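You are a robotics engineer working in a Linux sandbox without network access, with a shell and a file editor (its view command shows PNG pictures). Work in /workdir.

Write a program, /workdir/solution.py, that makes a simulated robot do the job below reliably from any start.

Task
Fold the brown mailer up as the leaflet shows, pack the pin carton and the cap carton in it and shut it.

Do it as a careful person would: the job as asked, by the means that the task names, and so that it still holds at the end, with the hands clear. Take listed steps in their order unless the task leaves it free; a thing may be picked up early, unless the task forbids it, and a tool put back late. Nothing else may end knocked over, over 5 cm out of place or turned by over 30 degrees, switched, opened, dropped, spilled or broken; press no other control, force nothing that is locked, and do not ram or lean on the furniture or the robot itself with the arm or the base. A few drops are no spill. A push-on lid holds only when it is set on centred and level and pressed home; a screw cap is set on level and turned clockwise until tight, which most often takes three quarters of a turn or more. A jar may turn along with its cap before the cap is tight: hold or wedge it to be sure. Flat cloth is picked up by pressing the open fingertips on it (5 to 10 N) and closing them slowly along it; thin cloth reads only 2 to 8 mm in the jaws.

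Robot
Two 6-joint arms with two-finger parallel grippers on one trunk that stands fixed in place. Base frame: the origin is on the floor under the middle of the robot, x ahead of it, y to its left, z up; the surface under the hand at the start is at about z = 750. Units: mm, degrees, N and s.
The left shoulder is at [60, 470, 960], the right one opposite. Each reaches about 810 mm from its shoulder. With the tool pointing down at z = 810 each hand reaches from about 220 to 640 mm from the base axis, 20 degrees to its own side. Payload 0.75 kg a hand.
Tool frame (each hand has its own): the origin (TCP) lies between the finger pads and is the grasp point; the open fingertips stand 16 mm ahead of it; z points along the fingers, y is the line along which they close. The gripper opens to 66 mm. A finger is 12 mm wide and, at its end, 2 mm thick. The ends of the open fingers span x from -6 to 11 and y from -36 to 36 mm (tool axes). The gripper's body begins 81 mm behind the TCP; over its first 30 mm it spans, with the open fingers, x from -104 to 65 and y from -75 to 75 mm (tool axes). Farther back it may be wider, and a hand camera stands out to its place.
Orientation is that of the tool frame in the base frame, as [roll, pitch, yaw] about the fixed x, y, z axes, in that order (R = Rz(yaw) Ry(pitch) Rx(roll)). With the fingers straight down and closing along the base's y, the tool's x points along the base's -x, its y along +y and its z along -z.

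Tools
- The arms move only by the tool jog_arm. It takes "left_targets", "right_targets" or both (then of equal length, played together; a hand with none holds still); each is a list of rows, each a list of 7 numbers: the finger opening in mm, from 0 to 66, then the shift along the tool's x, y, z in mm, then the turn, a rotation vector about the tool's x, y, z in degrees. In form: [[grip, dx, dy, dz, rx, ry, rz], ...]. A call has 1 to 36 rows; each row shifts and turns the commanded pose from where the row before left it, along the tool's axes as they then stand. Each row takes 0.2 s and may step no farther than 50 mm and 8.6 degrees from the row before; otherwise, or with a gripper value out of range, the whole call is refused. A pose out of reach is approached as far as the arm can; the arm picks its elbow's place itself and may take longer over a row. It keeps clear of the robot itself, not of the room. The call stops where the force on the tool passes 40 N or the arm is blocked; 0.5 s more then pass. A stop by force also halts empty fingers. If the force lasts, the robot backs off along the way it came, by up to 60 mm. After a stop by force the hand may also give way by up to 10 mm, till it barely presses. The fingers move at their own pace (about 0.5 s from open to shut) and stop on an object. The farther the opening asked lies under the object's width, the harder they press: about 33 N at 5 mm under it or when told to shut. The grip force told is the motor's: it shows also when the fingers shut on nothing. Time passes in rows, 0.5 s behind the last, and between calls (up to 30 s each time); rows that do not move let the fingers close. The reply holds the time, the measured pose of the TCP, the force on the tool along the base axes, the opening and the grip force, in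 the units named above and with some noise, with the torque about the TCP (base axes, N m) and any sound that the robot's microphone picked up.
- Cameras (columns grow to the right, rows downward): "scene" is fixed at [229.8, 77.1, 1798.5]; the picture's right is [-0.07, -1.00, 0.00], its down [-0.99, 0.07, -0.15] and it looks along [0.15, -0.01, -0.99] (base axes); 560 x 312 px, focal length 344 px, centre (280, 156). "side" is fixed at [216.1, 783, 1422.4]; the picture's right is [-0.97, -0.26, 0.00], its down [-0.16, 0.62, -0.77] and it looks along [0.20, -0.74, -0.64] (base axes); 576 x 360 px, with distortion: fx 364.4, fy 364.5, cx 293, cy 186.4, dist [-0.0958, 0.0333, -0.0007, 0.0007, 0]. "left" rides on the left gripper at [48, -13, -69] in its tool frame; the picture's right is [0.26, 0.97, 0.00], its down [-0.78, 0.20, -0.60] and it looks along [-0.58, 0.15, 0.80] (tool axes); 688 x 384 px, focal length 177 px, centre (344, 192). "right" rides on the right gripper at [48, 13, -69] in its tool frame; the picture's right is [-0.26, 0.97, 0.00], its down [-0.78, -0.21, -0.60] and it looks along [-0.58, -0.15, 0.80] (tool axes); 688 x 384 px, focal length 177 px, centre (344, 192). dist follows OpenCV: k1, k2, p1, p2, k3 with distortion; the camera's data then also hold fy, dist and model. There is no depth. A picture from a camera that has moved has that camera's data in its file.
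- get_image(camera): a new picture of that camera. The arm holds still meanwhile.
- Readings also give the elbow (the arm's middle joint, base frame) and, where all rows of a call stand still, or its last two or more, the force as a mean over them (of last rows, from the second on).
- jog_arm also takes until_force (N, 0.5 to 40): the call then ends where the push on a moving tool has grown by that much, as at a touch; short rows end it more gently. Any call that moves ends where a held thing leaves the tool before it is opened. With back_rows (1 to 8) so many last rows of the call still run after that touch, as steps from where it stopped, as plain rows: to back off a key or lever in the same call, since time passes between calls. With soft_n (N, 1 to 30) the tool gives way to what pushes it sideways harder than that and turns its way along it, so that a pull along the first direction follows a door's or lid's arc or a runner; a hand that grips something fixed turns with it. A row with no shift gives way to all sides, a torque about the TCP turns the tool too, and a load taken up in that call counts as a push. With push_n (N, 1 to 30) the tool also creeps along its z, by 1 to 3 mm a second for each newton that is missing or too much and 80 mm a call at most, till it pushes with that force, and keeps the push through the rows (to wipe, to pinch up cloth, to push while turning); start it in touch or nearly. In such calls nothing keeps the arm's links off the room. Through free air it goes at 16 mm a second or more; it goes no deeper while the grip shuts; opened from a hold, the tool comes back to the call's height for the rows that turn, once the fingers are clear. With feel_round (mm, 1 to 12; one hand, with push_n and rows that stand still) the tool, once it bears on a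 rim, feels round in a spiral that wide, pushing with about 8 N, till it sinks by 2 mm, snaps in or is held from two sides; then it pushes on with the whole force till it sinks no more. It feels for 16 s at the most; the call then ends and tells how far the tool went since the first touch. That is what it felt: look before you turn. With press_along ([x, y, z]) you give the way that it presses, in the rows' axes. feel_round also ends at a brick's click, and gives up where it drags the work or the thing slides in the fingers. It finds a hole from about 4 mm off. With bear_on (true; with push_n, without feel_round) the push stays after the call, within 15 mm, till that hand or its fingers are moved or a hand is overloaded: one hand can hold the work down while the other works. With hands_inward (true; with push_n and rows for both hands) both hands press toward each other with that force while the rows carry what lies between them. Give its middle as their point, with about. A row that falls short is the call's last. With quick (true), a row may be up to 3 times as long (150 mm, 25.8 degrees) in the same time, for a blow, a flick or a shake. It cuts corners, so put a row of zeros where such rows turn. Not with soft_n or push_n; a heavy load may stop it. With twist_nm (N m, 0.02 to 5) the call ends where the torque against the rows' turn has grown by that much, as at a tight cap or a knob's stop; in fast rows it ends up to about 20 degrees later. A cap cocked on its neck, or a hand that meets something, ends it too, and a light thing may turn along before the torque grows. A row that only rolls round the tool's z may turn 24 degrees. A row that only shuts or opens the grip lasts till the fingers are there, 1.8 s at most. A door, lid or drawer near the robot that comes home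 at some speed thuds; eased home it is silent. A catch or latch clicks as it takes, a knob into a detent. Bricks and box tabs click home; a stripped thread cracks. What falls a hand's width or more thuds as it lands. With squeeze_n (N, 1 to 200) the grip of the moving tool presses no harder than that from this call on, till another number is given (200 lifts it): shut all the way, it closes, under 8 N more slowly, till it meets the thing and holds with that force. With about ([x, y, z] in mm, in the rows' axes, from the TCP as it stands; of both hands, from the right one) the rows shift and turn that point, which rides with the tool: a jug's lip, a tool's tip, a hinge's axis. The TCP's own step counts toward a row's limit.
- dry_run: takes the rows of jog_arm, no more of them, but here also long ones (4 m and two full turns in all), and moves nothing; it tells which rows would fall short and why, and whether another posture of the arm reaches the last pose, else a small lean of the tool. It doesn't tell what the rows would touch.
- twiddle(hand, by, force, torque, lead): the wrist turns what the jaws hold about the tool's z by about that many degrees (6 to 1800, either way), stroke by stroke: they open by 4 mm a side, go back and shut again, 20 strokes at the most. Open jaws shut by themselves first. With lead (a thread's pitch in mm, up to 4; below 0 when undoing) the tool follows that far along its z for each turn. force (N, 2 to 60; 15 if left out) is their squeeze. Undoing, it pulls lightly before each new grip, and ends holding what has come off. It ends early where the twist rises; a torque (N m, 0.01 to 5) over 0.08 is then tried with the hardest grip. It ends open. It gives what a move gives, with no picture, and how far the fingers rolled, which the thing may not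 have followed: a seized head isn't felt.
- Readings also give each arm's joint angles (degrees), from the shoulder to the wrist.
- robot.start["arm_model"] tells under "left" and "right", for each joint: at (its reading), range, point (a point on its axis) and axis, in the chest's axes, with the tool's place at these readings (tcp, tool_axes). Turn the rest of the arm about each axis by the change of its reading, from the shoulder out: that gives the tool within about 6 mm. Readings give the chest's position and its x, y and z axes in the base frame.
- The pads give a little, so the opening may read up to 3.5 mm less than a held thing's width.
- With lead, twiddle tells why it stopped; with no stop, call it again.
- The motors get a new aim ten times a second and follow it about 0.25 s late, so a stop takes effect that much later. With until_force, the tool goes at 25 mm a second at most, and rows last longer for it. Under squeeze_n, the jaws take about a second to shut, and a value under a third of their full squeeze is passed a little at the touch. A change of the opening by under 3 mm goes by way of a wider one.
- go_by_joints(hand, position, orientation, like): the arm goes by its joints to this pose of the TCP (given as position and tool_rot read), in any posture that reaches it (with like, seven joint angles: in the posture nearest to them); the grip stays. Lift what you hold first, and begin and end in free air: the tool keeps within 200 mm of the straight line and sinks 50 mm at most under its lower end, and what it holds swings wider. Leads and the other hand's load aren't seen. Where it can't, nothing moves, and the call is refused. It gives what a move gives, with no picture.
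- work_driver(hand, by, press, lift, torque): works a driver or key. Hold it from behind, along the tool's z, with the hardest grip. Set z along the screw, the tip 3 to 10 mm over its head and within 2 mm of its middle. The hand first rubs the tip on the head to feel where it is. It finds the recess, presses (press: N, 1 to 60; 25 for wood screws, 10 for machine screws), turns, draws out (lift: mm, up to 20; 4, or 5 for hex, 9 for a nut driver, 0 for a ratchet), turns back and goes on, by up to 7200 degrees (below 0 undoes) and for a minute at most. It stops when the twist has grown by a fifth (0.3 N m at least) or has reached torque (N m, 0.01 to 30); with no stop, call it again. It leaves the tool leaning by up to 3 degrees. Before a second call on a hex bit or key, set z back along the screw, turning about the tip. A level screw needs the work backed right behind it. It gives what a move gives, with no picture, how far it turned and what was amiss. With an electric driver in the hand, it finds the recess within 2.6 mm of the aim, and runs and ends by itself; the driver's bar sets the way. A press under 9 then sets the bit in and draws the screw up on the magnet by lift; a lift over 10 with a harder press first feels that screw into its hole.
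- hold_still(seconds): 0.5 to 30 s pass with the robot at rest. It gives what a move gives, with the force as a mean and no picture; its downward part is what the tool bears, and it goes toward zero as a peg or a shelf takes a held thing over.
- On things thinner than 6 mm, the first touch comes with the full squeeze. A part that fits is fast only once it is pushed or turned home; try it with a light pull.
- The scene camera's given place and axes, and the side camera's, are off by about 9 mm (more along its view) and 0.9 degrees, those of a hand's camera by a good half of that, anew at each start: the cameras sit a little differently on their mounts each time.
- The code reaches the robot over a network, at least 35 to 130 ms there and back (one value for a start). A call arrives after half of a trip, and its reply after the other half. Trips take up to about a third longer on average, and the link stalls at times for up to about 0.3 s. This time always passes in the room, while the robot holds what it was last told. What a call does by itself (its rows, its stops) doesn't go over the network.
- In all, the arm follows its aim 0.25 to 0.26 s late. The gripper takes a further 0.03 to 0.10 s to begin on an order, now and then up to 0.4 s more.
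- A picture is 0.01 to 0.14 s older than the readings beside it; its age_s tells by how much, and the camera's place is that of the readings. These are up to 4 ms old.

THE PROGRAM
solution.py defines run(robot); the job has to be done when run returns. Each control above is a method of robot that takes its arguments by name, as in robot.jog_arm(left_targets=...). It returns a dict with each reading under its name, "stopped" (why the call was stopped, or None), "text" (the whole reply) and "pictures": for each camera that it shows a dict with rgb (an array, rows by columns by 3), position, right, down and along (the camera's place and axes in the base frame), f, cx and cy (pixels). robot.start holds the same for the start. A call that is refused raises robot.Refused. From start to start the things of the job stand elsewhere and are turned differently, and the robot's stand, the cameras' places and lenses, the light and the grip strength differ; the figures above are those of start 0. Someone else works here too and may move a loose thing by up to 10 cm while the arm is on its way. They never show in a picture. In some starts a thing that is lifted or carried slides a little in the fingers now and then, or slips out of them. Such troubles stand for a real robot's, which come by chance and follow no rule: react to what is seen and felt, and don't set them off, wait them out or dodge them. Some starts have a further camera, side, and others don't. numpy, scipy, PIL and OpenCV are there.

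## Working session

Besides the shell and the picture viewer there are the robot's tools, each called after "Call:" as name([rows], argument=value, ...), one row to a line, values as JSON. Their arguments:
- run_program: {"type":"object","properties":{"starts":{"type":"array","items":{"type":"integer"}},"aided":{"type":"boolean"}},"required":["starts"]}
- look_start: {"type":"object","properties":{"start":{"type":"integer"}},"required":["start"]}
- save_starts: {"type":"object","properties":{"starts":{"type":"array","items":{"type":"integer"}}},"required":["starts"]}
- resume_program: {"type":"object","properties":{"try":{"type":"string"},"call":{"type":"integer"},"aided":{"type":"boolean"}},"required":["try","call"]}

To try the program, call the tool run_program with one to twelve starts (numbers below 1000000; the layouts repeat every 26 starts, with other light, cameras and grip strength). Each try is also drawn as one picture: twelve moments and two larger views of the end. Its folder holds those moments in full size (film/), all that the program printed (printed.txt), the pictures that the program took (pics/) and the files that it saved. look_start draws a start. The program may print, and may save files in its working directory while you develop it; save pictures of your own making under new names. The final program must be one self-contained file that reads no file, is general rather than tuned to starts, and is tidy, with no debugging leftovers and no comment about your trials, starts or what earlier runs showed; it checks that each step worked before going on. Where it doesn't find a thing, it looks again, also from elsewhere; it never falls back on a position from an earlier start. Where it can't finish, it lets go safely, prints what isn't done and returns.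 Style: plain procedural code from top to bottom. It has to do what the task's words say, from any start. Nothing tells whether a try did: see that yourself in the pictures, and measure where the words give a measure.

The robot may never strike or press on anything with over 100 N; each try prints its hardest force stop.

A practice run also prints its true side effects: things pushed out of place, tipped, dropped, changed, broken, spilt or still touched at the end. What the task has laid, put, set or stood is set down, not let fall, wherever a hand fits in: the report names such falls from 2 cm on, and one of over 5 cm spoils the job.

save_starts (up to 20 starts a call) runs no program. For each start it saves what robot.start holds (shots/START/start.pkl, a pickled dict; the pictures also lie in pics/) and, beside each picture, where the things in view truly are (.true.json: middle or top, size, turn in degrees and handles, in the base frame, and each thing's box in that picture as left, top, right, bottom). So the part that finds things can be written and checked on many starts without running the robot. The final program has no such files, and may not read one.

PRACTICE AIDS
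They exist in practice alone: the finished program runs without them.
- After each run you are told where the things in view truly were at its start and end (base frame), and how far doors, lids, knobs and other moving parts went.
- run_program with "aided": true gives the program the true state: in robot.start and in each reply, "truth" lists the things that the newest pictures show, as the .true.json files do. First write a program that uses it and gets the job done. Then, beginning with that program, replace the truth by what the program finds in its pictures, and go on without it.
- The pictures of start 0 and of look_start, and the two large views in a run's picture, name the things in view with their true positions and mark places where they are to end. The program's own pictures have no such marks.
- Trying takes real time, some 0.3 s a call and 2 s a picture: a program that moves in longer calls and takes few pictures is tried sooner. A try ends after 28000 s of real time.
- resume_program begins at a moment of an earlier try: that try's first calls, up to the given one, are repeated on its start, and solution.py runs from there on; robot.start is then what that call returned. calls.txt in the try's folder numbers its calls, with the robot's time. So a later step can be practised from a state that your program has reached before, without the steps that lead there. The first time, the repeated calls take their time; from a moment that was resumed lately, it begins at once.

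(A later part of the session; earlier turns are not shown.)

Call:
run_program(starts=[1,22], aided=true)

```text
start 1: the program ran to its end; ended at 367 s after 164 calls; force stops 0; side effects: none; picture: runs/061_start1/film.png
truly, at the start (base frame, mm): brown mailer middle [306.0, 10.0, 751.0], turned -125.0 degrees; pin carton middle [358.0, 284.0, 758.0], turned 51.0 degrees; brown mailer inside top [309.0, 8.0, 753.0], turned -125.0 degrees; cap carton middle [309.0, -301.0, 759.0], turned -175.0 degrees; brown mailer right lid wing middle [381.0, -163.0, 751.0], turned to 0.0 degrees (shut 90.0, open 0.0); brown mailer right back ear middle [310.0, -124.0, 751.0], turned to 0.0 degrees (shut 90.0, open 0.0); brown mailer lid middle [437.0, -82.0, 751.0], turned to -0.0 degrees (shut 90.0, open 0.0); brown mailer back wall middle [372.0, -37.0, 751.0], turned to -0.0 degrees (shut 90.0, open 0.0); brown mailer tuck flap middle [500.0, -125.0, 751.0], turned to -0.0 degrees (shut 90.0, open 0.0); brown mailer right outer wall middle [238.0, -87.0, 751.0], turned to -0.0 degrees (shut 90.0, open 0.0); brown mailer right wall top middle [220.0, -114.0, 751.0], turned to -0.0 degrees (shut 90.0, open 0.0); brown mailer left lid wing middle [494.0, -1.0, 751.0], turned to 0.0 degrees (shut 90.0, open 0.0); brown mailer right inner wall middle [201.0, -140.0, 751.0], turned to -0.0 degrees (shut 90.0, open 0.0); brown mailer left back ear middle [433.0, 52.0, 751.0], turned to 0.0 degrees (shut 90.0, open 0.0); brown mailer right front ear middle [179.0, -33.0, 751.0], turned to -0.0 degrees (shut 90.0, open 0.0); brown mailer front wall middle [240.0, 56.0, 751.0], turned to 0.0 degrees (shut 90.0, open 0.0)
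truly, at the end (base frame, mm): brown mailer middle [327.0, 10.0, 752.0], turned -89.0 degrees; pin carton middle [543.0, 305.0, 758.0], turned 40.0 degrees; brown mailer inside top [331.0, 10.0, 753.0], turned -89.0 degrees; cap carton middle [468.0, -316.0, 759.0], turned 140.0 degrees; green plug middle [295.0, -555.0, 757.0], turned -90.0 degrees; red plug middle [367.0, -555.0, 757.0], turned -90.0 degrees; white plug middle [331.0, -633.0, 757.0], turned -90.0 degrees; black plug middle [439.0, -553.0, 757.0], turned -90.0 degrees; blue plug middle [403.0, -635.0, 757.0], turned -90.0 degrees; yellow plug middle [475.0, -635.0, 757.0], turned -90.0 degrees; brown mailer left inner wall middle [322.0, 193.0, 752.0], turned to 0.0 degrees (shut 90.0, open 0.0); brown mailer right inner wall middle [331.0, -173.0, 752.0], turned to 0.0 degrees (shut 90.0, open 0.0); brown mailer left wall top middle [323.0, 161.0, 752.0], turned to 0.0 degrees (shut 90.0, open 0.0)
truly, parts that move: brown mailer right lid wing turns from 90 (shut) to 0 (open) degrees: 0 at the start, 0 to 78.1 on the way, 43.3 at the end; brown mailer right back ear turns from 90 (shut) to 0 (open) degrees: 0 at the start, -0.1 to 0.2 on the way, 0.2 at the end; brown mailer lid turns from 90 (shut) to 0 (open) degrees: -0 at the start, -0 to 0.1 on the way, -0 at the end; brown mailer back wall turns from 90 (shut) to 0 (open) degrees: -0 at the start, -0 to -0 on the way, -0 at the end; brown mailer tuck flap turns from 90 (shut) to 0 (open) degrees: -0 at the start, -0 to 0.3 on the way, 0.3 at the end; brown mailer right outer wall turns from 90 (shut) to 0 (open) degrees: -0 at the start, -0 to 0.1 on the way, -0 at the end; brown mailer right wall top turns from 90 (shut) to 0 (open) degrees: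 -0 at the start, -0 to -0 on the way, 0 at the end; brown mailer left lid wing turns from 90 (shut) to 0 (open) degrees: 0 at the start, 0 to 0.4 on the way, 0.4 at the end
lidw=1
98 lift r(174 -121 4) e(-1.1 2.9 0.7) F(2 -10 -1) [0 5 2 y0] Rlidw=5
99 peel 12.4 r(155 -82 43) e(-19.6 25.2 5.9) F(-2 -2 0) [0 5 2 y0] Rlidw=23
101 set r(176 -131 42) e(0.9 0.3 0.6) F(2 -0 -1) [0 5 2 y0] Rlidw=23
104 down r(175 -139 -0) e(0.5 -3.0 -0.5) F(1 -0 -0) [0 5 2 y0] Rlidw=23
105 edge r(148 -89 4) e(-27.1 38.8 4.1) F(4 1 -0) [0 5 2 y0] Rlidw=38
106 lift r(148 -85 8) e(-26.6 38.0 4.6) F(1 1 -2) [0 5 2 y0] Rlidw=44
107 peel 18.7 r(153 -87 30) e(-21.5 19.5 -7.6) F(2 1 -2) [0 5 2 y0] Rlidw=65
109 set r(175 -133 41) e(-0.4 -1.4 0.1) F(1 1 -0) [0 5 2 y0] Rlidw=34
112 down r(175 -140 -0) e(0.4 -4.1 -0.7) F(-2 -1 2) [0 5 2 y0] Rlidw=34
113 edge r(145 -87 5) e(-29.8 40.6 5.4) F(-1 -2 -0) [0 5 2 y0] Rlidw=40
114 lift r(148 -85 9) e(-26.7 37.9 5.1) F(1 1 -2) [0 5 2 y0] Rlidw=44
115 peel 17.8 r(153 -87 31) e(-21.5 19.8 -6.2) F(-0 -2 -2) [0 5 2 y0] Rlidw=66
117 set r(175 -132 40) e(-0.1 -0.6 -0.8) F(2 1 -0) [0 5 2 y0] Rlidw=37
!! raise the back wall: the wing did not come up
117  [0 5 2 y0] Rlidw=37
126 LOC s (329.1 5.5 0.8) sh0.96 {} [-1 2 2 y0] 
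129 LOC s (329.2 5.7 0.9) sh0.99 {} [-1 1 2 y0] Rlidw=37
132 hold l(168 23 4) e(-0.3 3.4 1.0) F(-0 -2 21) [-1 1 2 y0] Rlidw=37
135 down r(174 -140 -0) e(-1.0 -3.1 -0.6) F(-2 -0 4) [-1 1 2 y0] Rlidw=37
136 edge r(144 -84 3) e(-30.7 43.7 3.4) F(-0 0 -2) [-1 1 2 y0] Rlidw=46
137 lift r(146 -83 5) e(-29.1 40.0 1.4) F(2 1 -2) [-1 1 2 y0] Rlidw=50
138 peel 18.8 r(153 -86 31) e(-21.5 20.9 -6.5) F(1 -2 -1) [-1 1 2 y0] Rlidw=76
140 set r(174 -131 40) e(-0.7 0.3 -0.7) F(1 0 0) [-1 1 2 y0] Rlidw=42
143 down r(175 -139 -0) e(-0.4 -3.0 -0.7) F(-2 -0 3) [-1 1 2 y0] Rlidw=42
144 edge r(145 -83 5) e(-30.1 44.0 5.2) F(4 1 -1) [-1 1 2 y0] Rlidw=50
145 lift r(145 -83 6) e(-29.7 40.5 2.2) F(0 1 -2) [-1 1 2 y0] Rlidw=53
146 peel 19.5 r(154 -84 31) e(-21.3 22.3 -6.2) F(2 -1 -1) [-1 1 2 y0] Rlidw=78
148 set r(174 -132 42) e(-0.6 -0.7 1.1) F(2 0 -0) [-1 1 2 y0] Rlidw=43
151 down r(172 -138 -0) e(-3.0 -2.0 -0.7) F(-2 0 4) [-1 1 2 y0] Rlidw=43
152 edge r(142 -83 3) e(-32.6 44.8 3.9) F(2 1 -1) [-1 1 2 y0] Rlidw=48
153 lift r(144 -83 6) e(-30.8 40.0 2.8) F(0 -0 -2) [-1 1 2 y0] Rlidw=52
154 peel 18.6 r(153 -85 31) e(-22.0 21.4 -5.8) F(2 1 -1) [-1 1 2 y0] Rlidw=77
156 set r(175 -131 40) e(0.1 0.6 -0.6) F(4 1 0) [-1 1 2 y0] Rlidw=43
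!! raise the back wall: the wing did not come up
156  [-1 1 2 y0] Rlidw=43
GAVE UP 3 raise the back wall
SUMMARY step 3 t 367.1 real 537 ['3:the wing did not come up', '3:the wing did not come up'] [-2 4 2 y0]

start 22: the program ran to its end; ended at 804 s after 329 calls; force stops 0; side effects: none; picture: runs/061_start22/film.png
truly, at the start (base frame, mm): brown mailer middle [370.0, -129.0, 751.0], turned -109.0 degrees; pin carton middle [535.0, 178.0, 758.0], turned 156.0 degrees; brown mailer inside top [374.0, -130.0, 753.0], turned -109.0 degrees; cap carton middle [441.0, -466.0, 759.0], turned -136.0 degrees; brown mailer right back ear middle [410.0, -256.0, 751.0], turned to 0.0 degrees (shut 90.0, open 0.0); brown mailer right inner wall middle [310.0, -301.0, 751.0], turned to -0.0 degrees (shut 90.0, open 0.0); brown mailer right lid wing middle [490.0, -274.0, 751.0], turned to 0.0 degrees (shut 90.0, open 0.0); brown mailer left front ear middle [330.0, -1.0, 751.0], turned to -0.0 degrees (shut 90.0, open 0.0); brown mailer right wall top middle [321.0, -271.0, 751.0], turned to -0.0 degrees (shut 90.0, open 0.0); brown mailer right outer wall middle [332.0, -240.0, 751.0], turned to -0.0 degrees (shut 90.0, open 0.0); brown mailer front wall middle [294.0, -102.0, 751.0], turned to 0.0 degrees (shut 90.0, open 0.0); brown mailer left outer wall middle [409.0, -17.0, 751.0], turned to -0.0 degrees (shut 90.0, open 0.0); brown mailer left wall top middle [420.0, 14.0, 751.0], turned to -0.0 degrees (shut 90.0, open 0.0); brown mailer left inner wall middle [430.0, 44.0, 751.0], turned to -0.0 degrees (shut 90.0, open 0.0); brown mailer lid middle [522.0, -181.0, 751.0], turned to -0.0 degrees (shut 90.0, open 0.0); brown mailer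 back wall middle [447.0, -155.0, 751.0], turned to -0.0 degrees (shut 90.0, open 0.0)
truly, at the end (base frame, mm): brown mailer middle [380.0, -3.0, 751.0], turned -90.0 degrees; pin carton middle [563.0, 267.0, 758.0], turned 90.0 degrees; brown mailer inside top [384.0, -3.0, 753.0], turned -90.0 degrees; cap carton middle [441.0, -466.0, 759.0], turned -136.0 degrees; green plug middle [345.0, -655.0, 757.0], turned -90.0 degrees; red plug middle [417.0, -655.0, 757.0], turned -90.0 degrees; black plug middle [489.0, -653.0, 757.0], turned -90.0 degrees; white plug middle [381.0, -733.0, 757.0], turned -90.0 degrees; blue plug middle [453.0, -735.0, 757.0], turned -90.0 degrees; yellow plug middle [525.0, -735.0, 757.0], turned -90.0 degrees; brown mailer right inner wall middle [381.0, -185.0, 753.0], turned to -0.1 degrees (shut 90.0, open 0.0); brown mailer right wall top middle [381.0, -154.0, 752.0], turned to 0.3 degrees (shut 90.0, open 0.0); brown mailer left wall top middle [380.0, 123.0, 801.0], turned to 41.8 degrees (shut 90.0, open 0.0)
truly, parts that move: brown mailer right back ear turns from 90 (shut) to 0 (open) degrees: 0 at the start, -23.6 to 146.3 on the way, 85.5 at the end; brown mailer right inner wall turns from 90 (shut) to 0 (open) degrees: -0 at the start, -0.9 to -0 on the way, -0.1 at the end; brown mailer right lid wing turns from 90 (shut) to 0 (open) degrees: 0 at the start, 0 to 57.9 on the way, 14.8 at the end; brown mailer left front ear turns from 90 (shut) to 0 (open) degrees: -0 at the start, -1.6 to 141.1 on the way, 85.3 at the end; brown mailer right wall top turns from 90 (shut) to 0 (open) degrees: -0 at the start, -1.3 to 0.6 on the way, 0.3 at the end; brown mailer right outer wall turns from 90 (shut) to 0 (open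) degrees: -0 at the start, -1 to 9 on the way, 0.7 at the end; brown mailer front wall turns from 90 (shut) to 0 (open) degrees: 0 at the start, 0 to 135.1 on the way, 80.2 at the end; brown mailer left outer wall turns from 90 (shut) to 0 (open) degrees: -0 at the start, -1.2 to 90.5 on the way, 51.5 at the end
7.1 l(-36 178 42) e(-10.1 -9.5 -1.1) F(1 0 -1) [3 -2 2 y1] Lbe=86 Lfe=85 Lin=69 Lout=50 Ltop=42 Rbe=86 Rfe=88 b=79 f=88 lid=23
302 set l(-23 215 45) e(2.6 1.8 -0.8) F(2 0 -1) [3 -2 1 y1] Lbe=86 Lfe=85 Lin=69 Lout=50 Ltop=42 Rbe=86 Rfe=88 b=79 f=88 lid=23
304 low l(4 212 -0) e(3.7 11.5 -0.7) F(-5 10 11) [3 -2 2 y1] Lfe=85 Lin=69 Lout=50 Ltop=42 Rbe=86 Rfe=88 Rlidw=15 b=79 f=88 lid=23
306 over l(0 54 65) e(0.2 2.4 -1.7) F(-1 3 -1) [3 -2 2 y1] Lbe=87 Lfe=88 Lin=69 Lout=80 Ltop=42 Rbe=86 Rfe=88 b=79 f=89 lid=23
309 comb l(-0 55 53) e(-0.1 1.0 -0.8) F(1 -1 1) [3 -2 1 y1] Lbe=87 Lfe=89 Lin=77 Lout=82 Ltop=46 Rbe=86 Rfe=88 b=79 f=89 lid=23
310 comb l(-1 59 42) e(-0.6 -1.0 1.0) F(0 -0 -1) [3 -2 2 y1] Lbe=89 Lfe=89 Lin=92 Lout=87 Ltop=50 Rbe=86 Rfe=88 b=79 f=89 lid=23
311 comb l(0 65 35) e(0.1 -2.0 1.6) F(0 -1 2) [3 -2 1 y2] Lbe=89 Lfe=89 Lin=103 Lout=89 Ltop=57 Rbe=86 Rfe=88 b=79 f=89 lid=23
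313 pinch l(7 78 27) e(7.0 0.3 3.4) F(2 1 1) g8.9 [5 -4 3 y0] Lbe=90 Lfe=90 Lin=120 Lout=90 Ltop=60 Rbe=86 Rfe=88 Rout=1 b=79 f=88 lid=21
314 out l(2 80 26) e(2.1 -3.5 2.2) F(3 -5 1) g8.8 [3 -2 2 y1] Lbe=90 Lfe=90 Lin=120 Lout=90 Ltop=59 Rbe=86 Rfe=88 Rout=1 b=79 f=88 lid=21
315 in l(11 75 38) e(10.9 -9.3 13.9) F(2 0 5) g9.1 [8 -5 8 y-2 t4] Lbe=90 Lfe=90 Lin=119 Lout=90 Ltop=61 Rbe=86 Rfe=88 Rout=6 b=79 f=88 lid=21
316 out l(0 80 26) e(0.3 -3.3 1.6) F(2 -5 3) g11.0 [2 -1 2 y2] Lbe=90 Lfe=90 Lin=120 Lout=90 Ltop=57 Rbe=86 Rfe=88 b=79 f=88 lid=21
317 in l(13 74 44) e(13.0 -10.7 19.9) F(1 3 7) g9.6 [9 -5 11 y-2 t6] Lbe=90 Lfe=90 Lin=119 Lout=90 Ltop=61 Rbe=86 Rfe=88 Rout=7 b=80 f=88 lid=21
318 out l(0 79 26) e(0.4 -4.5 1.7) F(2 -6 3) g13.6 [1 -1 2 y2] Lbe=90 Lfe=90 Lin=121 Lout=90 Ltop=52 Rbe=86 Rfe=88 b=80 f=88 lid=21
319 in l(16 71 48) e(15.7 -13.1 24.1) F(1 4 12) g9.8 [10 -7 13 y-4 t8] Lbe=90 Lfe=90 Lin=117 Lout=90 Ltop=62 Rbe=86 Rfe=88 Rout=9 b=80 f=89 lid=20
320 locked l(-14 149 128) e(1.3 -0.9 -1.7) F(1 -1 -0) [3 -4 1 y1] Lfe=85 Lin=72 Lout=52 Ltop=42 Rbe=86 Rfe=88 b=79 f=89 lid=20
323 LOC s+l (377.8 -3.2 0.6) sh0.85 {b=76 f=89 Lbe=85 Lfe=85 Lin=40 Lout=55 Ltop=35 Lw=4 lid=25 Rbe=85 Rfe=85 Rw=15} [3 -1 1 y0] Lbe=86 Lfe=85 Lin=72 Lout=52 Rbe=86 Rfe=88 Rlidw=15 b=79 f=89 lid=20
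!! roll the left side wall over: its tab did not click home
323  [3 -1 1 y0] Lbe=86 Lfe=85 Lin=72 Lout=52 Rbe=86 Rfe=88 Rlidw=15 b=79 f=89 lid=20
GAVE UP 7 roll the left side wall over
SUMMARY step 7 t 803.7 real 1406 ['7:its tab did not click home', '7:its tab did not click home'] [2 0 1 y-1] Ltop=42
```

```bash
cd /workdir; ls runs | tail -2
```

```text
061_start1
061_start22
```

```bash
cd /workdir && for d in runs/060_*; do ls -l --time-style=full-iso $d | awk '{print $7,$9}' | sort | sed -n '2p;$p' | tr '\n' ' '; echo $d; done; nproc; cat runs/061_start22/printed.txt | cut -c1-190 | head -150
```

```text
00:00:00.000000000 calls.txt 22:13:53.743198922 film runs/060_start1
00:00:00.000000000 calls.txt 22:12:02.015203940 film runs/060_start10
00:00:00.000000000 calls.txt 22:13:22.751200314 film runs/060_start17
00:00:00.000000000 calls.txt 22:13:16.423200598 film runs/060_start22
2
27 cal (0.5 0.4 0.6 0.4 0.5 0.6 0.7 0.6 0.8) (367.1 -130.0 -19.3) [2 2 1 y0] 
== mark s0 call 28
29 LOC s (367.1 -130.1 -19.2) sh1.00 {} [2 2 1 y0] 
30 seek (530 174 156) 0.61 [2 2 1 y0] 
32 sight (0 3 0) 0.77 [2 2 1 y0] 
34 sight (-2 0 0) 0.76 [2 2 1 y0] 
36 grasp l(51 343 7) e(0.3 0.4 0.8) F(-2 1 -0) g53.2 [2 2 1 y0] 
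37 lift l(48 344 16) e(-2.8 0.9 -5.2) F(-1 0 -3) g53.2 [2 2 1 y0] 
39 parked l(50 440 7) e(-0.9 0.9 1.4) F(-1 0 -1) g53.2 [2 2 1 y0] 
42 seek (557 261 90) 0.65 [2 2 1 y0] 
== mark s1 call 42
43 LOC s (367.1 -130.1 -19.2) sh1.00 {} [2 2 1 y0] 
44 seek (434 -465 42) 0.48 [2 2 1 y0] 
== mark s2 call 44
45 LOC s (367.1 -130.1 -19.2) sh1.00 {} [2 2 1 y0] 
48 LOC s (367.1 -130.2 -19.3) sh1.00 {} [2 2 1 y0] 
51 hold l(77 106 3) e(-2.5 1.1 0.2) F(-2 1 7) [2 2 2 y0] 
54 hold r(79 -109 2) e(-0.9 -3.5 -0.4) F(-3 -3 14) [2 2 2 y0] 
55 dragged l(-41 239 2) e(-0.1 3.8 -0.3) F(-3 4 9) [-70 108 2 y17] 
55  r(31 36 3) e(2.5 -0.9 0.0) F(0 3 10) [-70 108 2 y17] 
60 LOC s (333.8 -5.9 -2.1) sh0.99 {} [3 1 2 y0] 
63 LOC s (333.5 -5.9 -2.0) sh1.00 {} [3 1 2 y0] 
66 hold l(167 24 1) e(-1.4 4.3 -1.6) F(-1 -1 21) [3 1 2 y0] 
69 down r(175 -139 -0) e(-0.3 -2.3 -0.5) F(-2 -0 3) [3 1 2 y0] 
70 edge r(175 -124 1) e(-0.0 2.9 0.8) F(3 -13 0) [4 3 2 y0] 
71 lift r(175 -124 2) e(0.1 0.6 -2.3) F(3 -11 -2) [5 4 2 y0] Rlidw=2
72 peel 1.0 r(173 -100 43) e(-1.9 7.5 5.4) F(3 -5 3) [5 4 2 y0] Rlidw=58
74 set r(176 -132 41) e(1.2 -0.8 -0.2) F(2 1 0) [5 4 2 y0] Rlidw=30
79 clamp r(171 -82 9) e(0.6 1.5 1.0) F(-1 3 -1) g1.8 [5 4 2 y0] Rlidw=45
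84 hold l(-2 144 6) e(-1.7 1.6 2.9) F(-4 4 25) [5 3 2 y0] Rlidw=45
86 140 r(-25 -92 89) e(3.4 -4.9 0.6) F(-1 -12 5) g1.9 [-3 1 6 y-3 t3] Lbe=-4 Lfe=3 Lout=3 Rtop=-1
88 back r(60 -189 158) e(-0.2 0.7 -2.4) F(2 1 -0) [1 2 2 y-1] Lfe=1 Rlidw=8 b=74
91 LOC s+r (333.1 -4.6 -3.2) sh0.92 {b=74 lid=5 Rw=9} [2 1 2 y0] Lfe=1 Rlidw=8 b=74 lid=6
93 behind r(79 -66 46) e(-1.9 0.0 -0.3) F(1 1 -1) [2 1 2 y0] Lfe=1 Rlidw=9 b=74 lid=6
94 140 r(18 -68 40) e(2.3 -1.9 0.7) F(1 -0 0) [1 0 2 y-1] Lfe=1 Rlidw=12 b=134 lid=6
95 147 r(12 -68 34) e(0.1 0.2 2.0) F(5 2 10) [0 0 2 y-1] Lbe=-8 Lfe=1 Rbe=-8 Rlidw=12 b=142 lid=6
97 back r(78 -202 98) e(0.1 -1.8 -2.3) F(-0 -0 -1) [-1 0 2 y-2] Lbe=-10 Lfe=1 Rbe=-10 Rlidw=12 b=87
100 LOC s+r (330.0 -5.3 -4.5) sh0.90 {b=87 Lbe=-10 lid=5 Rbe=-10 Rw=9} [2 0 2 y0] Lbe=-10 Lfe=1 Rbe=-10 Rlidw=12 b=87 lid=6
== mark s3 call 101
102 LOC s (331.2 -8.4 -5.0) sh0.99 {b=87 lid=4} [3 1 2 y0] Lbe=-10 Lfe=1 Rbe=-10 Rlidw=12 b=86 lid=6
105 LOC s (331.7 -8.6 -4.8) sh0.97 {b=87 lid=4} [2 1 2 y0] Lbe=-10 Lfe=1 Rbe=-10 Rlidw=12
108 hold l(9 144 2) e(-1.5 3.6 -0.4) F(-2 1 9) [2 1 2 y0] Lbe=-10 Lfe=1 Rbe=-10 Rlidw=12 b=83
111 hold r(12 -141 3) e(2.1 -1.1 0.7) F(-0 1 11) [2 1 2 y0] Lbe=-9 Lfe=1 Lout=-1 Ltop=1 Rbe=-6 Rlidw=26
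112 dragged l(75 161 1) e(2.5 5.4 -1.5) F(0 2 11) [64 17 2 y-1] Lbe=-5 Rbe=-4 Rlidw=27
112  r(104 -126 3) e(7.4 -2.5 0.4) F(6 4 7) [64 17 2 y-1] Lbe=-5 Rbe=-4 Rlidw=27
117 LOC s (396.5 1.8 -6.5) sh0.97 {b=75} [1 1 1 y0] Lbe=-7 Rbe=-7 Rlidw=15
120 LOC s (396.4 2.0 -6.4) sh0.99 {b=73 lid=3 tuck=4} [1 1 1 y0] Lbe=-7 Rbe=-7 Rlidw=15
123 hold l(7 144 1) e(-3.1 3.8 -1.4) F(-3 0 13) [1 1 2 y0] Lbe=-7 Rbe=-7 Rlidw=15 b=58
126 hold r(11 -142 3) e(1.1 -2.0 0.2) F(1 1 11) [1 1 2 y0] Lbe=-7 Rbe=-7 Rlidw=15
127 dragged l(-2 140 1) e(-7.2 0.8 -1.4) F(-4 0 10) [13 -4 2 y7] Lbe=-7 Rbe=-7 Rlidw=15
127  r(41 -144 2) e(4.2 -4.8 -0.1) F(-0 -1 10) [13 -4 2 y7] Lbe=-7 Rbe=-7 Rlidw=15
132 LOC s (407.0 -2.6 0.6) sh0.98 {b=75 lid=4 tuck=5} [2 1 2 y0] Lbe=-7 Rbe=-7 Rlidw=15
134 LOC s (407.0 -2.5 0.6) sh0.98 {b=75 lid=5 tuck=5} [2 1 2 y0] Lbe=-7 Rlidw=15 b=61 lid=24
138 hold l(20 64 2) e(-2.3 2.0 -0.3) F(-2 1 17) [2 1 1 y0] Lbe=-7 Rbe=-7 b=62 lid=24
141 LOC s+r (407.2 -2.6 0.6) sh0.94 {b=71 Lbe=-10 Lw=-5 lid=10 Rbe=-10 Rw=12 tuck=6} [2 1 1 y0] Lbe=-7 Rbe=-7 Rlidw=15 b=62 lid=24
147 down r(-122 22 1) e(-1.7 -1.9 0.3) F(-2 -3 2) [2 1 1 y0] Lbe=-7 Rbe=-7 b=62 lid=24
148 edge r(-109 19 0) e(2.5 -4.9 -0.2) F(-12 -4 1) [5 1 1 y1] Lbe=-7 Rbe=-7 b=62 lid=24
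149 lift r(-108 19 4) e(0.6 -4.8 -0.7) F(-9 -2 -0) [6 1 1 y1] Lbe=-7 Rbe=-7 b=62 f=4 lid=24
150 peel 18.1 r(-63 7 45) e(26.5 -16.8 -0.4) F(-1 -2 0) [7 1 1 y2] Lbe=-7 Rlidw=15 b=62 f=7 lid=24
152 set r(-117 23 48) e(-2.8 -0.7 1.1) F(-0 1 -0) [7 1 1 y2] Lbe=-7 Rbe=-7 b=62 f=7 lid=24
155 down r(-124 24 1) e(-3.3 -0.3 0.4) F(-1 -1 2) [7 1 1 y2] Lbe=-7 Rbe=-7 b=62 f=7 lid=24
156 edge r(-104 17 1) e(7.0 -6.8 0.0) F(-10 2 1) [9 2 1 y3] Lbe=-7 Rbe=-7 b=62 f=7 lid=24
157 lift r(-104 17 2) e(3.4 -6.6 -3.2) F(-7 1 -0) [10 1 1 y3] Lbe=-7 Rbe=-7 b=62 f=8 lid=24
158 peel 7.1 r(-78 17 44) e(9.4 -6.8 -1.1) F(-4 -0 -0) [10 1 1 y4] Lbe=-7 Rbe=-7 b=62 f=58 lid=24
160 set r(-116 24 47) e(-2.0 -0.5 0.7) F(-1 -3 -0) [10 1 1 y4] Lbe=-7 Rbe=-7 b=62 f=30 lid=24
163 low r(-109 23 1) e(-4.6 -1.5 0.6) F(-0 -1 0) [10 1 1 y4] Lbe=-7 Rbe=-7 b=62 f=30 lid=24
164 44 r(-89 23 32) e(-4.1 -1.3 -1.6) F(1 3 -2) g66.0 [10 1 1 y4] Lbe=-7 Rbe=-7 b=62 f=40 lid=24
165 140 r(-16 25 33) e(-2.1 1.1 3.1) F(-3 2 4) [11 1 1 y4] Lbe=-7 Lfe=-1 Rbe=-7 Rfe=-1 b=62 f=135 lid=24
167 front r(-84 -150 139) e(-4.2 0.1 -1.3) F(-0 1 -0) [11 0 1 y4] Lbe=-7 Lfe=-1 Rbe=-7 Rfe=-1 Rlidw=15 b=62 f=80 lid=24
170 LOC s+r (411.3 -3.0 5.2) sh0.91 {b=67 f=84 Lbe=-10 Lw=-6 lid=14 Rbe=-10 Rw=13 tuck=6} [7 0 1 y0] Lbe=-7 Lfe=-1 Rbe=-7 b=62 f=80 lid=24
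== mark s4 call 172
174 LOC s (413.6 -4.3 5.3) sh0.97 {b=68 f=82 lid=14 tuck=6} [6 1 1 y0] 
176 LOC s (414.4 -4.3 5.4) sh0.98 {b=68 f=81 lid=14 tuck=5} [5 1 1 y0] Lbe=-7 Lfe=-1 Rfe=-1 Rlidw=15 b=62 f=80 lid=24
179 clamp l(-53 25 24) e(-0.1 -0.1 -0.0) F(0 -1 0) g2.1 [5 1 2 y0] Lbe=-7 Lfe=-1 Rbe=-7 Rfe=-1 b=63 f=85 lid=24
181 press l(-54 27 24) e(-0.5 1.5 -0.2) F(1 -2 16) g2.2 [5 3 2 y0] Lbe=-7 Lfe=-1 Rbe=-7 Rfe=-1 b=64 f=84 lid=24
185 LOC s+r (380.6 2.5 -0.5) sh0.93 {b=66 f=83 Lbe=-10 Lfe=-12 Lw=-4 lid=20 Rbe=-10 Rfe=10 Rw=14 tuck=3} [2 1 2 y1] Lbe=-7 Lfe=-1 Rbe=-7 Rfe=-1 b=64 f=84 lid=24
188 38 r(48 -117 20) e(2.7 -5.6 -1.9) F(3 0 -2) [2 1 5 y0 t4] Lfe=-1 Rbe=30 Rfe=-1 Rlidw=15 b=75 f=88 lid=24
189 94 r(34 -94 26) e(0.9 -5.9 -1.9) F(0 -0 -2) [2 1 2 y0] Lfe=-1 Rbe=81 Rfe=-1 Rlidw=15 b=74 f=84 lid=24
190 150 r(35 -58 22) e(-0.2 -3.8 -1.3) F(0 0 0) [2 1 1 y0] Lfe=-1 Rbe=146 Rfe=-1 Rlidw=15 b=73 f=84 lid=24
192 right back ear r(36 -225 125) e(-2.9 -0.8 -1.8) F(-0 0 -1) [2 1 2 y0] Lbe=-7 Lfe=-1 Rbe=86 Rfe=-1 Rlidw=15 b=70 f=84 lid=24
195 38 r(-44 -113 17) e(-5.3 -1.1 0.2) F(-2 -0 -0) [2 1 2 y0] Lbe=-7 Lfe=-1 Rbe=86 Rfe=33 Rlidw=15 b=70 f=84
196 94 r(-26 -92 16) e(-1.2 -4.0 -2.4) F(-0 -0 -1) [2 1 2 y0] Lbe=-7 Lfe=-1 Rbe=86 Rfe=78 Rlidw=15 b=70 f=84
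197 150 r(-29 -57 17) e(1.1 -2.9 -0.7) F(-0 -2 -1) [2 1 2 y0] Lbe=-7 Lfe=-1 Rbe=86 Rfe=149 Rlidw=15 b=70 f=84
199 right front ear r(-34 -225 118) e(-2.8 -0.8 0.8) F(0 1 -1) [2 1 2 y0] Lbe=-7 Lfe=-1 Rbe=86 Rfe=88 b=70 f=84 lid=24
202 LOC s+r (380.2 2.6 -0.9) sh0.86 {b=69 f=84 Lbe=-10 Lfe=-12 Lw=-4 lid=24 Rbe=85 Rfe=85 Rw=15} [3 0 2 y0] Lbe=-7 Lfe=-1 Rbe=86 Rfe=88 b=70 f=84 lid=24
== mark s5 call 202
205 LOC s (380.2 2.8 -0.4) sh0.97 {b=69 f=81 lid=23} [3 1 1 y0] Lfe=-1 Rbe=86 Rfe=88 Rlidw=15 b=70 f=80 lid=24
207 LOC s (380.1 2.8 -0.5) sh0.83 {b=70 f=80 lid=23} [3 1 1 y1] Lfe=-1 Rbe=86 Rfe=88 Rlidw=15 b=70 f=80 lid=24
210 clamp r(-55 -26 27) e(-1.9 -0.3 3.2) F(1 -0 1) g1.7 [2 1 2 y0] Lbe=-7 Lfe=-1 Rbe=86 Rfe=88 Rlidw=15 b=70 f=85 lid=24
211 press r(-55 -26 27) e(-2.0 -0.7 2.4) F(1 3 16) g1.8 [2 0 2 y1] Lbe=-7 Lfe=-1 Rbe=86 Rfe=88 Rlidw=15 b=70 f=84 lid=24
215 LOC s+l (378.7 2.4 -0.5) sh0.89 {b=69 f=84 Lbe=-10 Lfe=10 lid=25 Rbe=85 Rfe=85 Rw=14} [3 1 2 y1] Lbe=-7 Lfe=-1 Rbe=86 Rfe=88 Rlidw=15 b=70 f=84 lid=24
218 38 l(48 117 18) e(4.2 5.1 -3.3) F(4 -0 -3) [2 1 5 y1 t4] Lbe=25 Lfe=-1 Rbe=86 Rfe=88 b=78 f=88 lid=24
219 94 l(35 96 23) e(3.9 7.8 -3.7) F(1 1 -2) [3 1 3 y1 t2] Lbe=68 Lfe=-1 Rbe=86 Rfe=88 b=77 f=86 lid=24
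220 150 l(32 56 21) e(-1.9 1.8 -1.0) F(-1 3 -0) [3 1 1 y1] Lbe=146 Lfe=-1 Rbe=86 Rfe=88 b=76 f=84 lid=24
222 left back ear l(36 223 126) e(-0.9 -1.5 -0.3) F(1 -0 -1) [3 1 2 y1] Lbe=86 Lfe=-1 Rbe=86 Rfe=88 Rlidw=15 b=70 f=84 lid=24
225 38 l(-41 113 15) e(-2.3 0.9 -0.8) F(-1 0 -1) [3 1 2 y1] Lbe=86 Lfe=36 Rbe=86 Rfe=88 b=70 f=84
226 94 l(-24 91 15) e(0.5 2.6 -2.5) F(0 1 0) [3 1 2 y1] Lbe=86 Lfe=78 Rbe=86 Rfe=88 b=70 f=84
227 150 l(-26 57 16) e(3.6 2.5 -1.3) F(3 -0 -1) [3 1 2 y1] Lbe=86 Lfe=141 Rbe=86 Rfe=88 b=70 f=84
229 left front ear l(-31 227 115) e(-0.6 2.8 -1.8) F(1 0 -1) [2 1 2 y1] Lbe=86 Lfe=83 Rbe=86 Rfe=88 Rlidw=15 b=70 f=84 lid=24
232 LOC s+l (378.6 1.8 0.3) sh0.90 {b=69 f=84 Lbe=85 Lfe=85 lid=26 Rbe=85 Rfe=85 Rw=14 tuck=-2} [2 1 2 y1] Lbe=86 Lfe=83 Rbe=86 Rfe=88 Rlidw=15 b=70 f=84 lid=24
== mark s6 call 232
236 LOC s+l (378.5 1.7 0.3) sh0.87 {b=69 f=88 Lbe=85 Lfe=85 lid=26 Rbe=85 Rfe=85 Rw=14 tuck=-2} [2 1 2 y1] Lbe=86 Lfe=83 Rbe=86 Rfe=88 Rlidw=15 b=70 f=88 lid=24
239 prop l(48 101 121) e(1.1 1.1 -1.3) F(1 -1 -2) [2 1 2 y1] Lbe=86 Lfe=83 Rbe=86 Rfe=88 Rlidw=15 b=82 f=88 lid=24
241 nudged l(95 212 114) e(0.5 2.3 0.5) F(-1 1 -1) [2 0 2 y1] Lbe=86 Lfe=83 Rbe=86 Rfe=88 Rlidw=15 b=80 f=88 lid=24
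245 down l(-27 222 -0) e(-0.7 1.5 -0.8) F(-2 0 0) [2 0 2 y1] Lbe=86 Lfe=83 Rbe=86 Rfe=88 Rlidw=15 b=80 f=88 lid=24
246 edge l(-30 208 -0) e(-4.4 -3.5 0.2) F(1 8 0) [2 0 2 y1] Lbe=86 Lfe=83 Rbe=86 Rfe=88 Rlidw=15 b=79 f=88 lid=24
247 lift l(-30 207 2) e(-4.2 -0.7 -2.0) F(2 6 -1) [2 -1 2 y1] Lbe=86 Lfe=83 Lout=2 Rbe=86 Rfe=88 Rlidw=15 b=79 f=89 lid=24
248 peel 5.1 l(-34 182 42) e(-7.6 -6.5 -1.1) F(-1 1 0) [2 -1 2 y1] Lbe=86 Lfe=83 Lin=10 Lout=19 Ltop=10 Rbe=86 Rfe=88 b=79 f=89 lid=24
250 set l(-27 213 46) e(-0.6 -0.1 -0.4) F(-0 0 -0) [2 -1 2 y1] Lbe=86 Lfe=83 Lout=4 Rbe=86 Rfe=88 b=79 f=89 lid=24
252 low l(2 213 -0) e(2.1 12.3 -0.6) F(-3 4 2) [2 -1 2 y1] Lfe=83 Lout=4 Rbe=86 Rfe=88 Rlidw=15 b=79 f=89 lid=24
254 over l(2 56 68) e(2.3 3.8 1.7) F(-1 3 2) [3 -2 1 y1] Lbe=91 Lfe=90 Lin=18 Lout=90 Ltop=62 Rbe=86 Rfe=88 b=80 f=88 lid=24
257 comb l(0 53 57) e(0.0 -1.8 3.6) F(0 -0 2) [3 -2 1 y1] Lbe=89 Lfe=89 Lin=38 Lout=89 Ltop=70 Rbe=86 Rfe=88 b=80 f=88 lid=24
258 comb l(1 59 46) e(1.1 -1.2 4.7) F(1 -0 2) [3 -2 1 y1] Lbe=89 Lfe=89 Lin=62 Lout=87 Ltop=74 Rbe=86 Rfe=88 b=80 f=88 lid=24
259 comb l(-0 64 39) e(-0.4 -2.8 5.0) F(0 -1 0) [3 -2 2 y1] Lbe=89 Lfe=89 Lin=80 Lout=88 Ltop=76 Rbe=86 Rfe=88 b=80 f=88 lid=24
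261 pinch l(7 77 31) e(6.7 -0.3 7.1) F(1 3 3) g9.3 [7 -5 3 y-2] Lbe=90 Lfe=90 Lin=110 Lout=90 Ltop=70 Rbe=86 Rfe=88 Rout=2 b=81 f=88 lid=22
262 out l(2 79 30) e(1.9 -3.9 5.6) F(3 -4 3) g8.6 [5 -3 3 y0 t2] Lbe=90 Lfe=90 Lin=111 Lout=90 Ltop=69 Rbe=86 Rfe=88 Rout=1 b=81 f=88 lid=22
263 in l(11 75 40) e(10.5 -9.7 16.5) F(3 1 8) g9.5 [9 -6 8 y-3 t4] Lbe=90 Lfe=90 Lin=110 Lout=90 Ltop=70 Rbe=86 Rfe=88 Rout=6 b=81 f=88 lid=22
264 out l(-0 79 30) e(-0.4 -3.8 5.5) F(-1 -1 7) g10.7 [3 -2 2 y1] Lbe=90 Lfe=90 Lin=117 Lout=90 Ltop=62 Rbe=86 Rfe=88 b=81 f=88 lid=22
265 in l(13 73 46) e(12.9 -11.4 22.1) F(-1 4 10) g9.9 [11 -6 11 y-3 t6] Lbe=90 Lfe=90 Lin=110 Lout=90 Ltop=70 Rbe=86 Rfe=88 Rout=7 b=81 f=88 lid=22
266 out l(-1 78 30) e(-0.7 -4.9 6.0) F(0 -4 6) g13.2 [3 -2 2 y1] Lbe=90 Lfe=90 Lin=120 Lout=90 Ltop=53 Rbe=86 Rfe=88 b=81 f=89 lid=22
267 in l(15 71 52) e(15.1 -13.6 27.7) F(-1 7 15) g9.9 [12 -7 14 y-4 t8] Lbe=90 Lfe=90 Lin=110 Lout=90 Ltop=70 Rbe=86 Rfe=88 Rout=9 b=81 f=89 lid=22
268 locked l(-18 149 130) e(-2.9 -1.5 -0.5) F(1 -2 -0) [5 -5 2 y0] Lfe=85 Lin=69 Lout=52 Ltop=42 Rbe=86 Rfe=88 b=79 f=88 lid=23
271 LOC s+l (380.8 -1.5 0.2) sh0.81 {b=79 f=89 Lbe=85 Lfe=85 Lin=40 Lout=55 Ltop=35 lid=25 Rbe=85 Rfe=85 Rw=14} [3 -2 2 y0] Lbe=86 Lfe=85 Lin=69 Lout=52 Rbe=86 Rfe=88 Rlidw=15 b=79 f=88 lid=
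!! roll the left side wall over: its tab did not click home
271  [3 -2 2 y0] Lbe=86 Lfe=85 Lin=69 Lout=52 Rbe=86 Rfe=88 Rlidw=15 b=79 f=88 lid=23
278 LOC s (376.8 -0.6 0.6) sh0.95 {b=76 f=83 lid=24} [4 -1 1 y-1] Ltop=42
280 LOC s (377.1 -0.7 0.1) sh0.85 {b=77 f=82 lid=24} [4 -1 1 y0] Lfe=83 Lin=69 Rbe=86 Rfe=88 Rlidw=15 b=78 f=80 lid=23
283 clamp r(-52 -26 26) e(1.0 -0.0 2.1) F(2 2 -1) g1.9 [5 0 2 y0] Lbe=86 Lfe=83 Lin=69 Lout=50 Rbe=86 Rfe=88 Rlidw=15 b=76 f=85 lid=23
284 press r(-53 -26 26) e(0.1 -0.5 1.4) F(-2 0 17) g2.0 [4 0 2 y0] Lbe=86 Lfe=83 Lin=69 Lout=50 Rbe=86 Rfe=88 Rlidw=15 b=76 f=84 lid=23
288 LOC s+l (377.9 0.1 0.2) sh0.87 {b=73 f=89 Lbe=85 Lfe=85 Lin=40 Lout=55 Ltop=35 Lw=3 lid=27 Rbe=85 Rfe=85 Rw=15} [3 -1 2 y1] Lbe=86 Lfe=85 Lin=69 Lout=50 Rbe=86 Rfe=88 Rlidw=15 b=76 f=88 
291 prop l(48 100 120) e(0.8 -0.3 -2.4) F(2 -1 -1) [3 -1 2 y1] Lbe=86 Lfe=85 Lin=69 Lout=50 Ltop=42 Rbe=86 Rfe=88 b=83 f=88 lid=23
293 nudged l(95 212 112) e(0.6 2.1 -2.0) F(-1 0 -0) [3 -1 2 y1] Lbe=86 Lfe=85 Lin=69 Rbe=86 Rfe=88 Rlidw=15 b=79 f=88 lid=23
297 down l(-27 223 -1) e(-1.4 2.7 -1.3) F(-0 0 0) [3 -2 2 y1] Lbe=86 Lfe=85 Lin=69 Lout=50 Ltop=42 Rbe=86 Rfe=88 Rlidw=15 b=79 f=88 lid=23
298 edge l(-39 195 1) e(-13.1 -16.1 1.5) F(-1 1 0) [3 -2 2 y1] Lbe=86 Lfe=85 Lin=69 Lout=50 Ltop=42 Rbe=86 Rfe=88 Rlidw=15 b=79 f=88 lid=23
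299 lift l(-34 191 4) e(-8.2 -15.6 1.4) F(1 -2 -1) [3 -2 2 y1] Lbe=86 Lfe=85 Lin=69 Lout=50 Ltop=42 Rbe=86 Rfe=88 b=79 f=88 lid=23
300 peel 7.1 l(-36 178 42) e(-10.1 -9.5 -1.1) F(1 0 -1) [3 -2 2 y1] Lbe=86 Lfe=85 Lin=69 Lout=50 Ltop=42 Rbe=86 Rfe=88 b=79 f=88 lid=23
302 set l(-23 215 45) e(2.6 1.8 -0.8) F(2 0 -1) [3 -2 1 y1] Lbe=86 Lfe=85 Lin=69 Lout=50 Ltop=42 Rbe=86 Rfe=88 b=79 f=88 lid=23
304 low l(4 212 -0) e(3.7 11.5 -0.7) F(-5 10 11) [3 -2 2 y1] Lfe=85 Lin=69 Lout=50 Ltop=42 Rbe=86 Rfe=88 Rlidw=15 b=79 f=88 lid=23
306 over l(0 54 65) e(0.2 2.4 -1.7) F(-1 3 -1) [3 -2 2 y1] Lbe=87 Lfe=88 Lin=69 Lout=80 Ltop=42 Rbe=86 Rfe=88 b=79 f=89 lid=23
309 comb l(-0 55 53) e(-0.1 1.0 -0.8) F(1 -1 1) [3 -2 1 y1] Lbe=87 Lfe=89 Lin=77 Lout=82 Ltop=46 Rbe=86 Rfe=88 b=79 f=89 lid=23
310 comb l(-1 59 42) e(-0.6 -1.0 1.0) F(0 -0 -1) [3 -2 2 y1] Lbe=89 Lfe=89 Lin=92 Lout=87 Ltop=50 Rbe=86 Rfe=88 b=79 f=89 lid=23
311 comb l(0 65 35) e(0.1 -2.0 1.6) F(0 -1 2) [3 -2 1 y2] Lbe=89 Lfe=89 Lin=103 Lout=89 Ltop=57 Rbe=86 Rfe=88 b=79 f=89 lid=23
313 pinch l(7 78 27) e(7.0 0.3 3.4) F(2 1 1) g8.9 [5 -4 3 y0] Lbe=90 Lfe=90 Lin=120 Lout=90 Ltop=60 Rbe=86 Rfe=88 Rout=1 b=79 f=88 lid=21
314 out l(2 80 26) e(2.1 -3.5 2.2) F(3 -5 1) g8.8 [3 -2 2 y1] Lbe=90 Lfe=90 Lin=120 Lout=90 Ltop=59 Rbe=86 Rfe=88 Rout=1 b=79 f=88 lid=21
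315 in l(11 75 38) e(10.9 -9.3 13.9) F(2 0 5) g9.1 [8 -5 8 y-2 t4] Lbe=90 Lfe=90 Lin=119 Lout=90 Ltop=61 Rbe=86 Rfe=88 Rout=6 b=79 f=88 lid=21
316 out l(0 80 26) e(0.3 -3.3 1.6) F(2 -5 3) g11.0 [2 -1 2 y2] Lbe=90 Lfe=90 Lin=120 Lout=90 Ltop=57 Rbe=86 Rfe=88 b=79 f=88 lid=21
317 in l(13 74 44) e(13.0 -10.7 19.9) F(1 3 7) g9.6 [9 -5 11 y-2 t6] Lbe=90 Lfe=90 Lin=119 Lout=90 Ltop=61 Rbe=86 Rfe=88 Rout=7 b=80 f=88 lid=21
318 out l(0 79 26) e(0.4 -4.5 1.7) F(2 -6 3) g13.6 [1 -1 2 y2] Lbe=90 Lfe=90 Lin=121 Lout=90 Ltop=52 Rbe=86 Rfe=88 b=80 f=88 lid=21
319 in l(16 71 48) e(15.7 -13.1 24.1) F(1 4 12) g9.8 [10 -7 13 y-4 t8] Lbe=90 Lfe=90 Lin=117 Lout=90 Ltop=62 Rbe=86 Rfe=88 Rout=9 b=80 f=89 lid=20
320 locked l(-14 149 128) e(1.3 -0.9 -1.7) F(1 -1 -0) [3 -4 1 y1] Lfe=85 Lin=72 Lout=52 Ltop=42 Rbe=86 Rfe=88 b=79 f=89 lid=20
```

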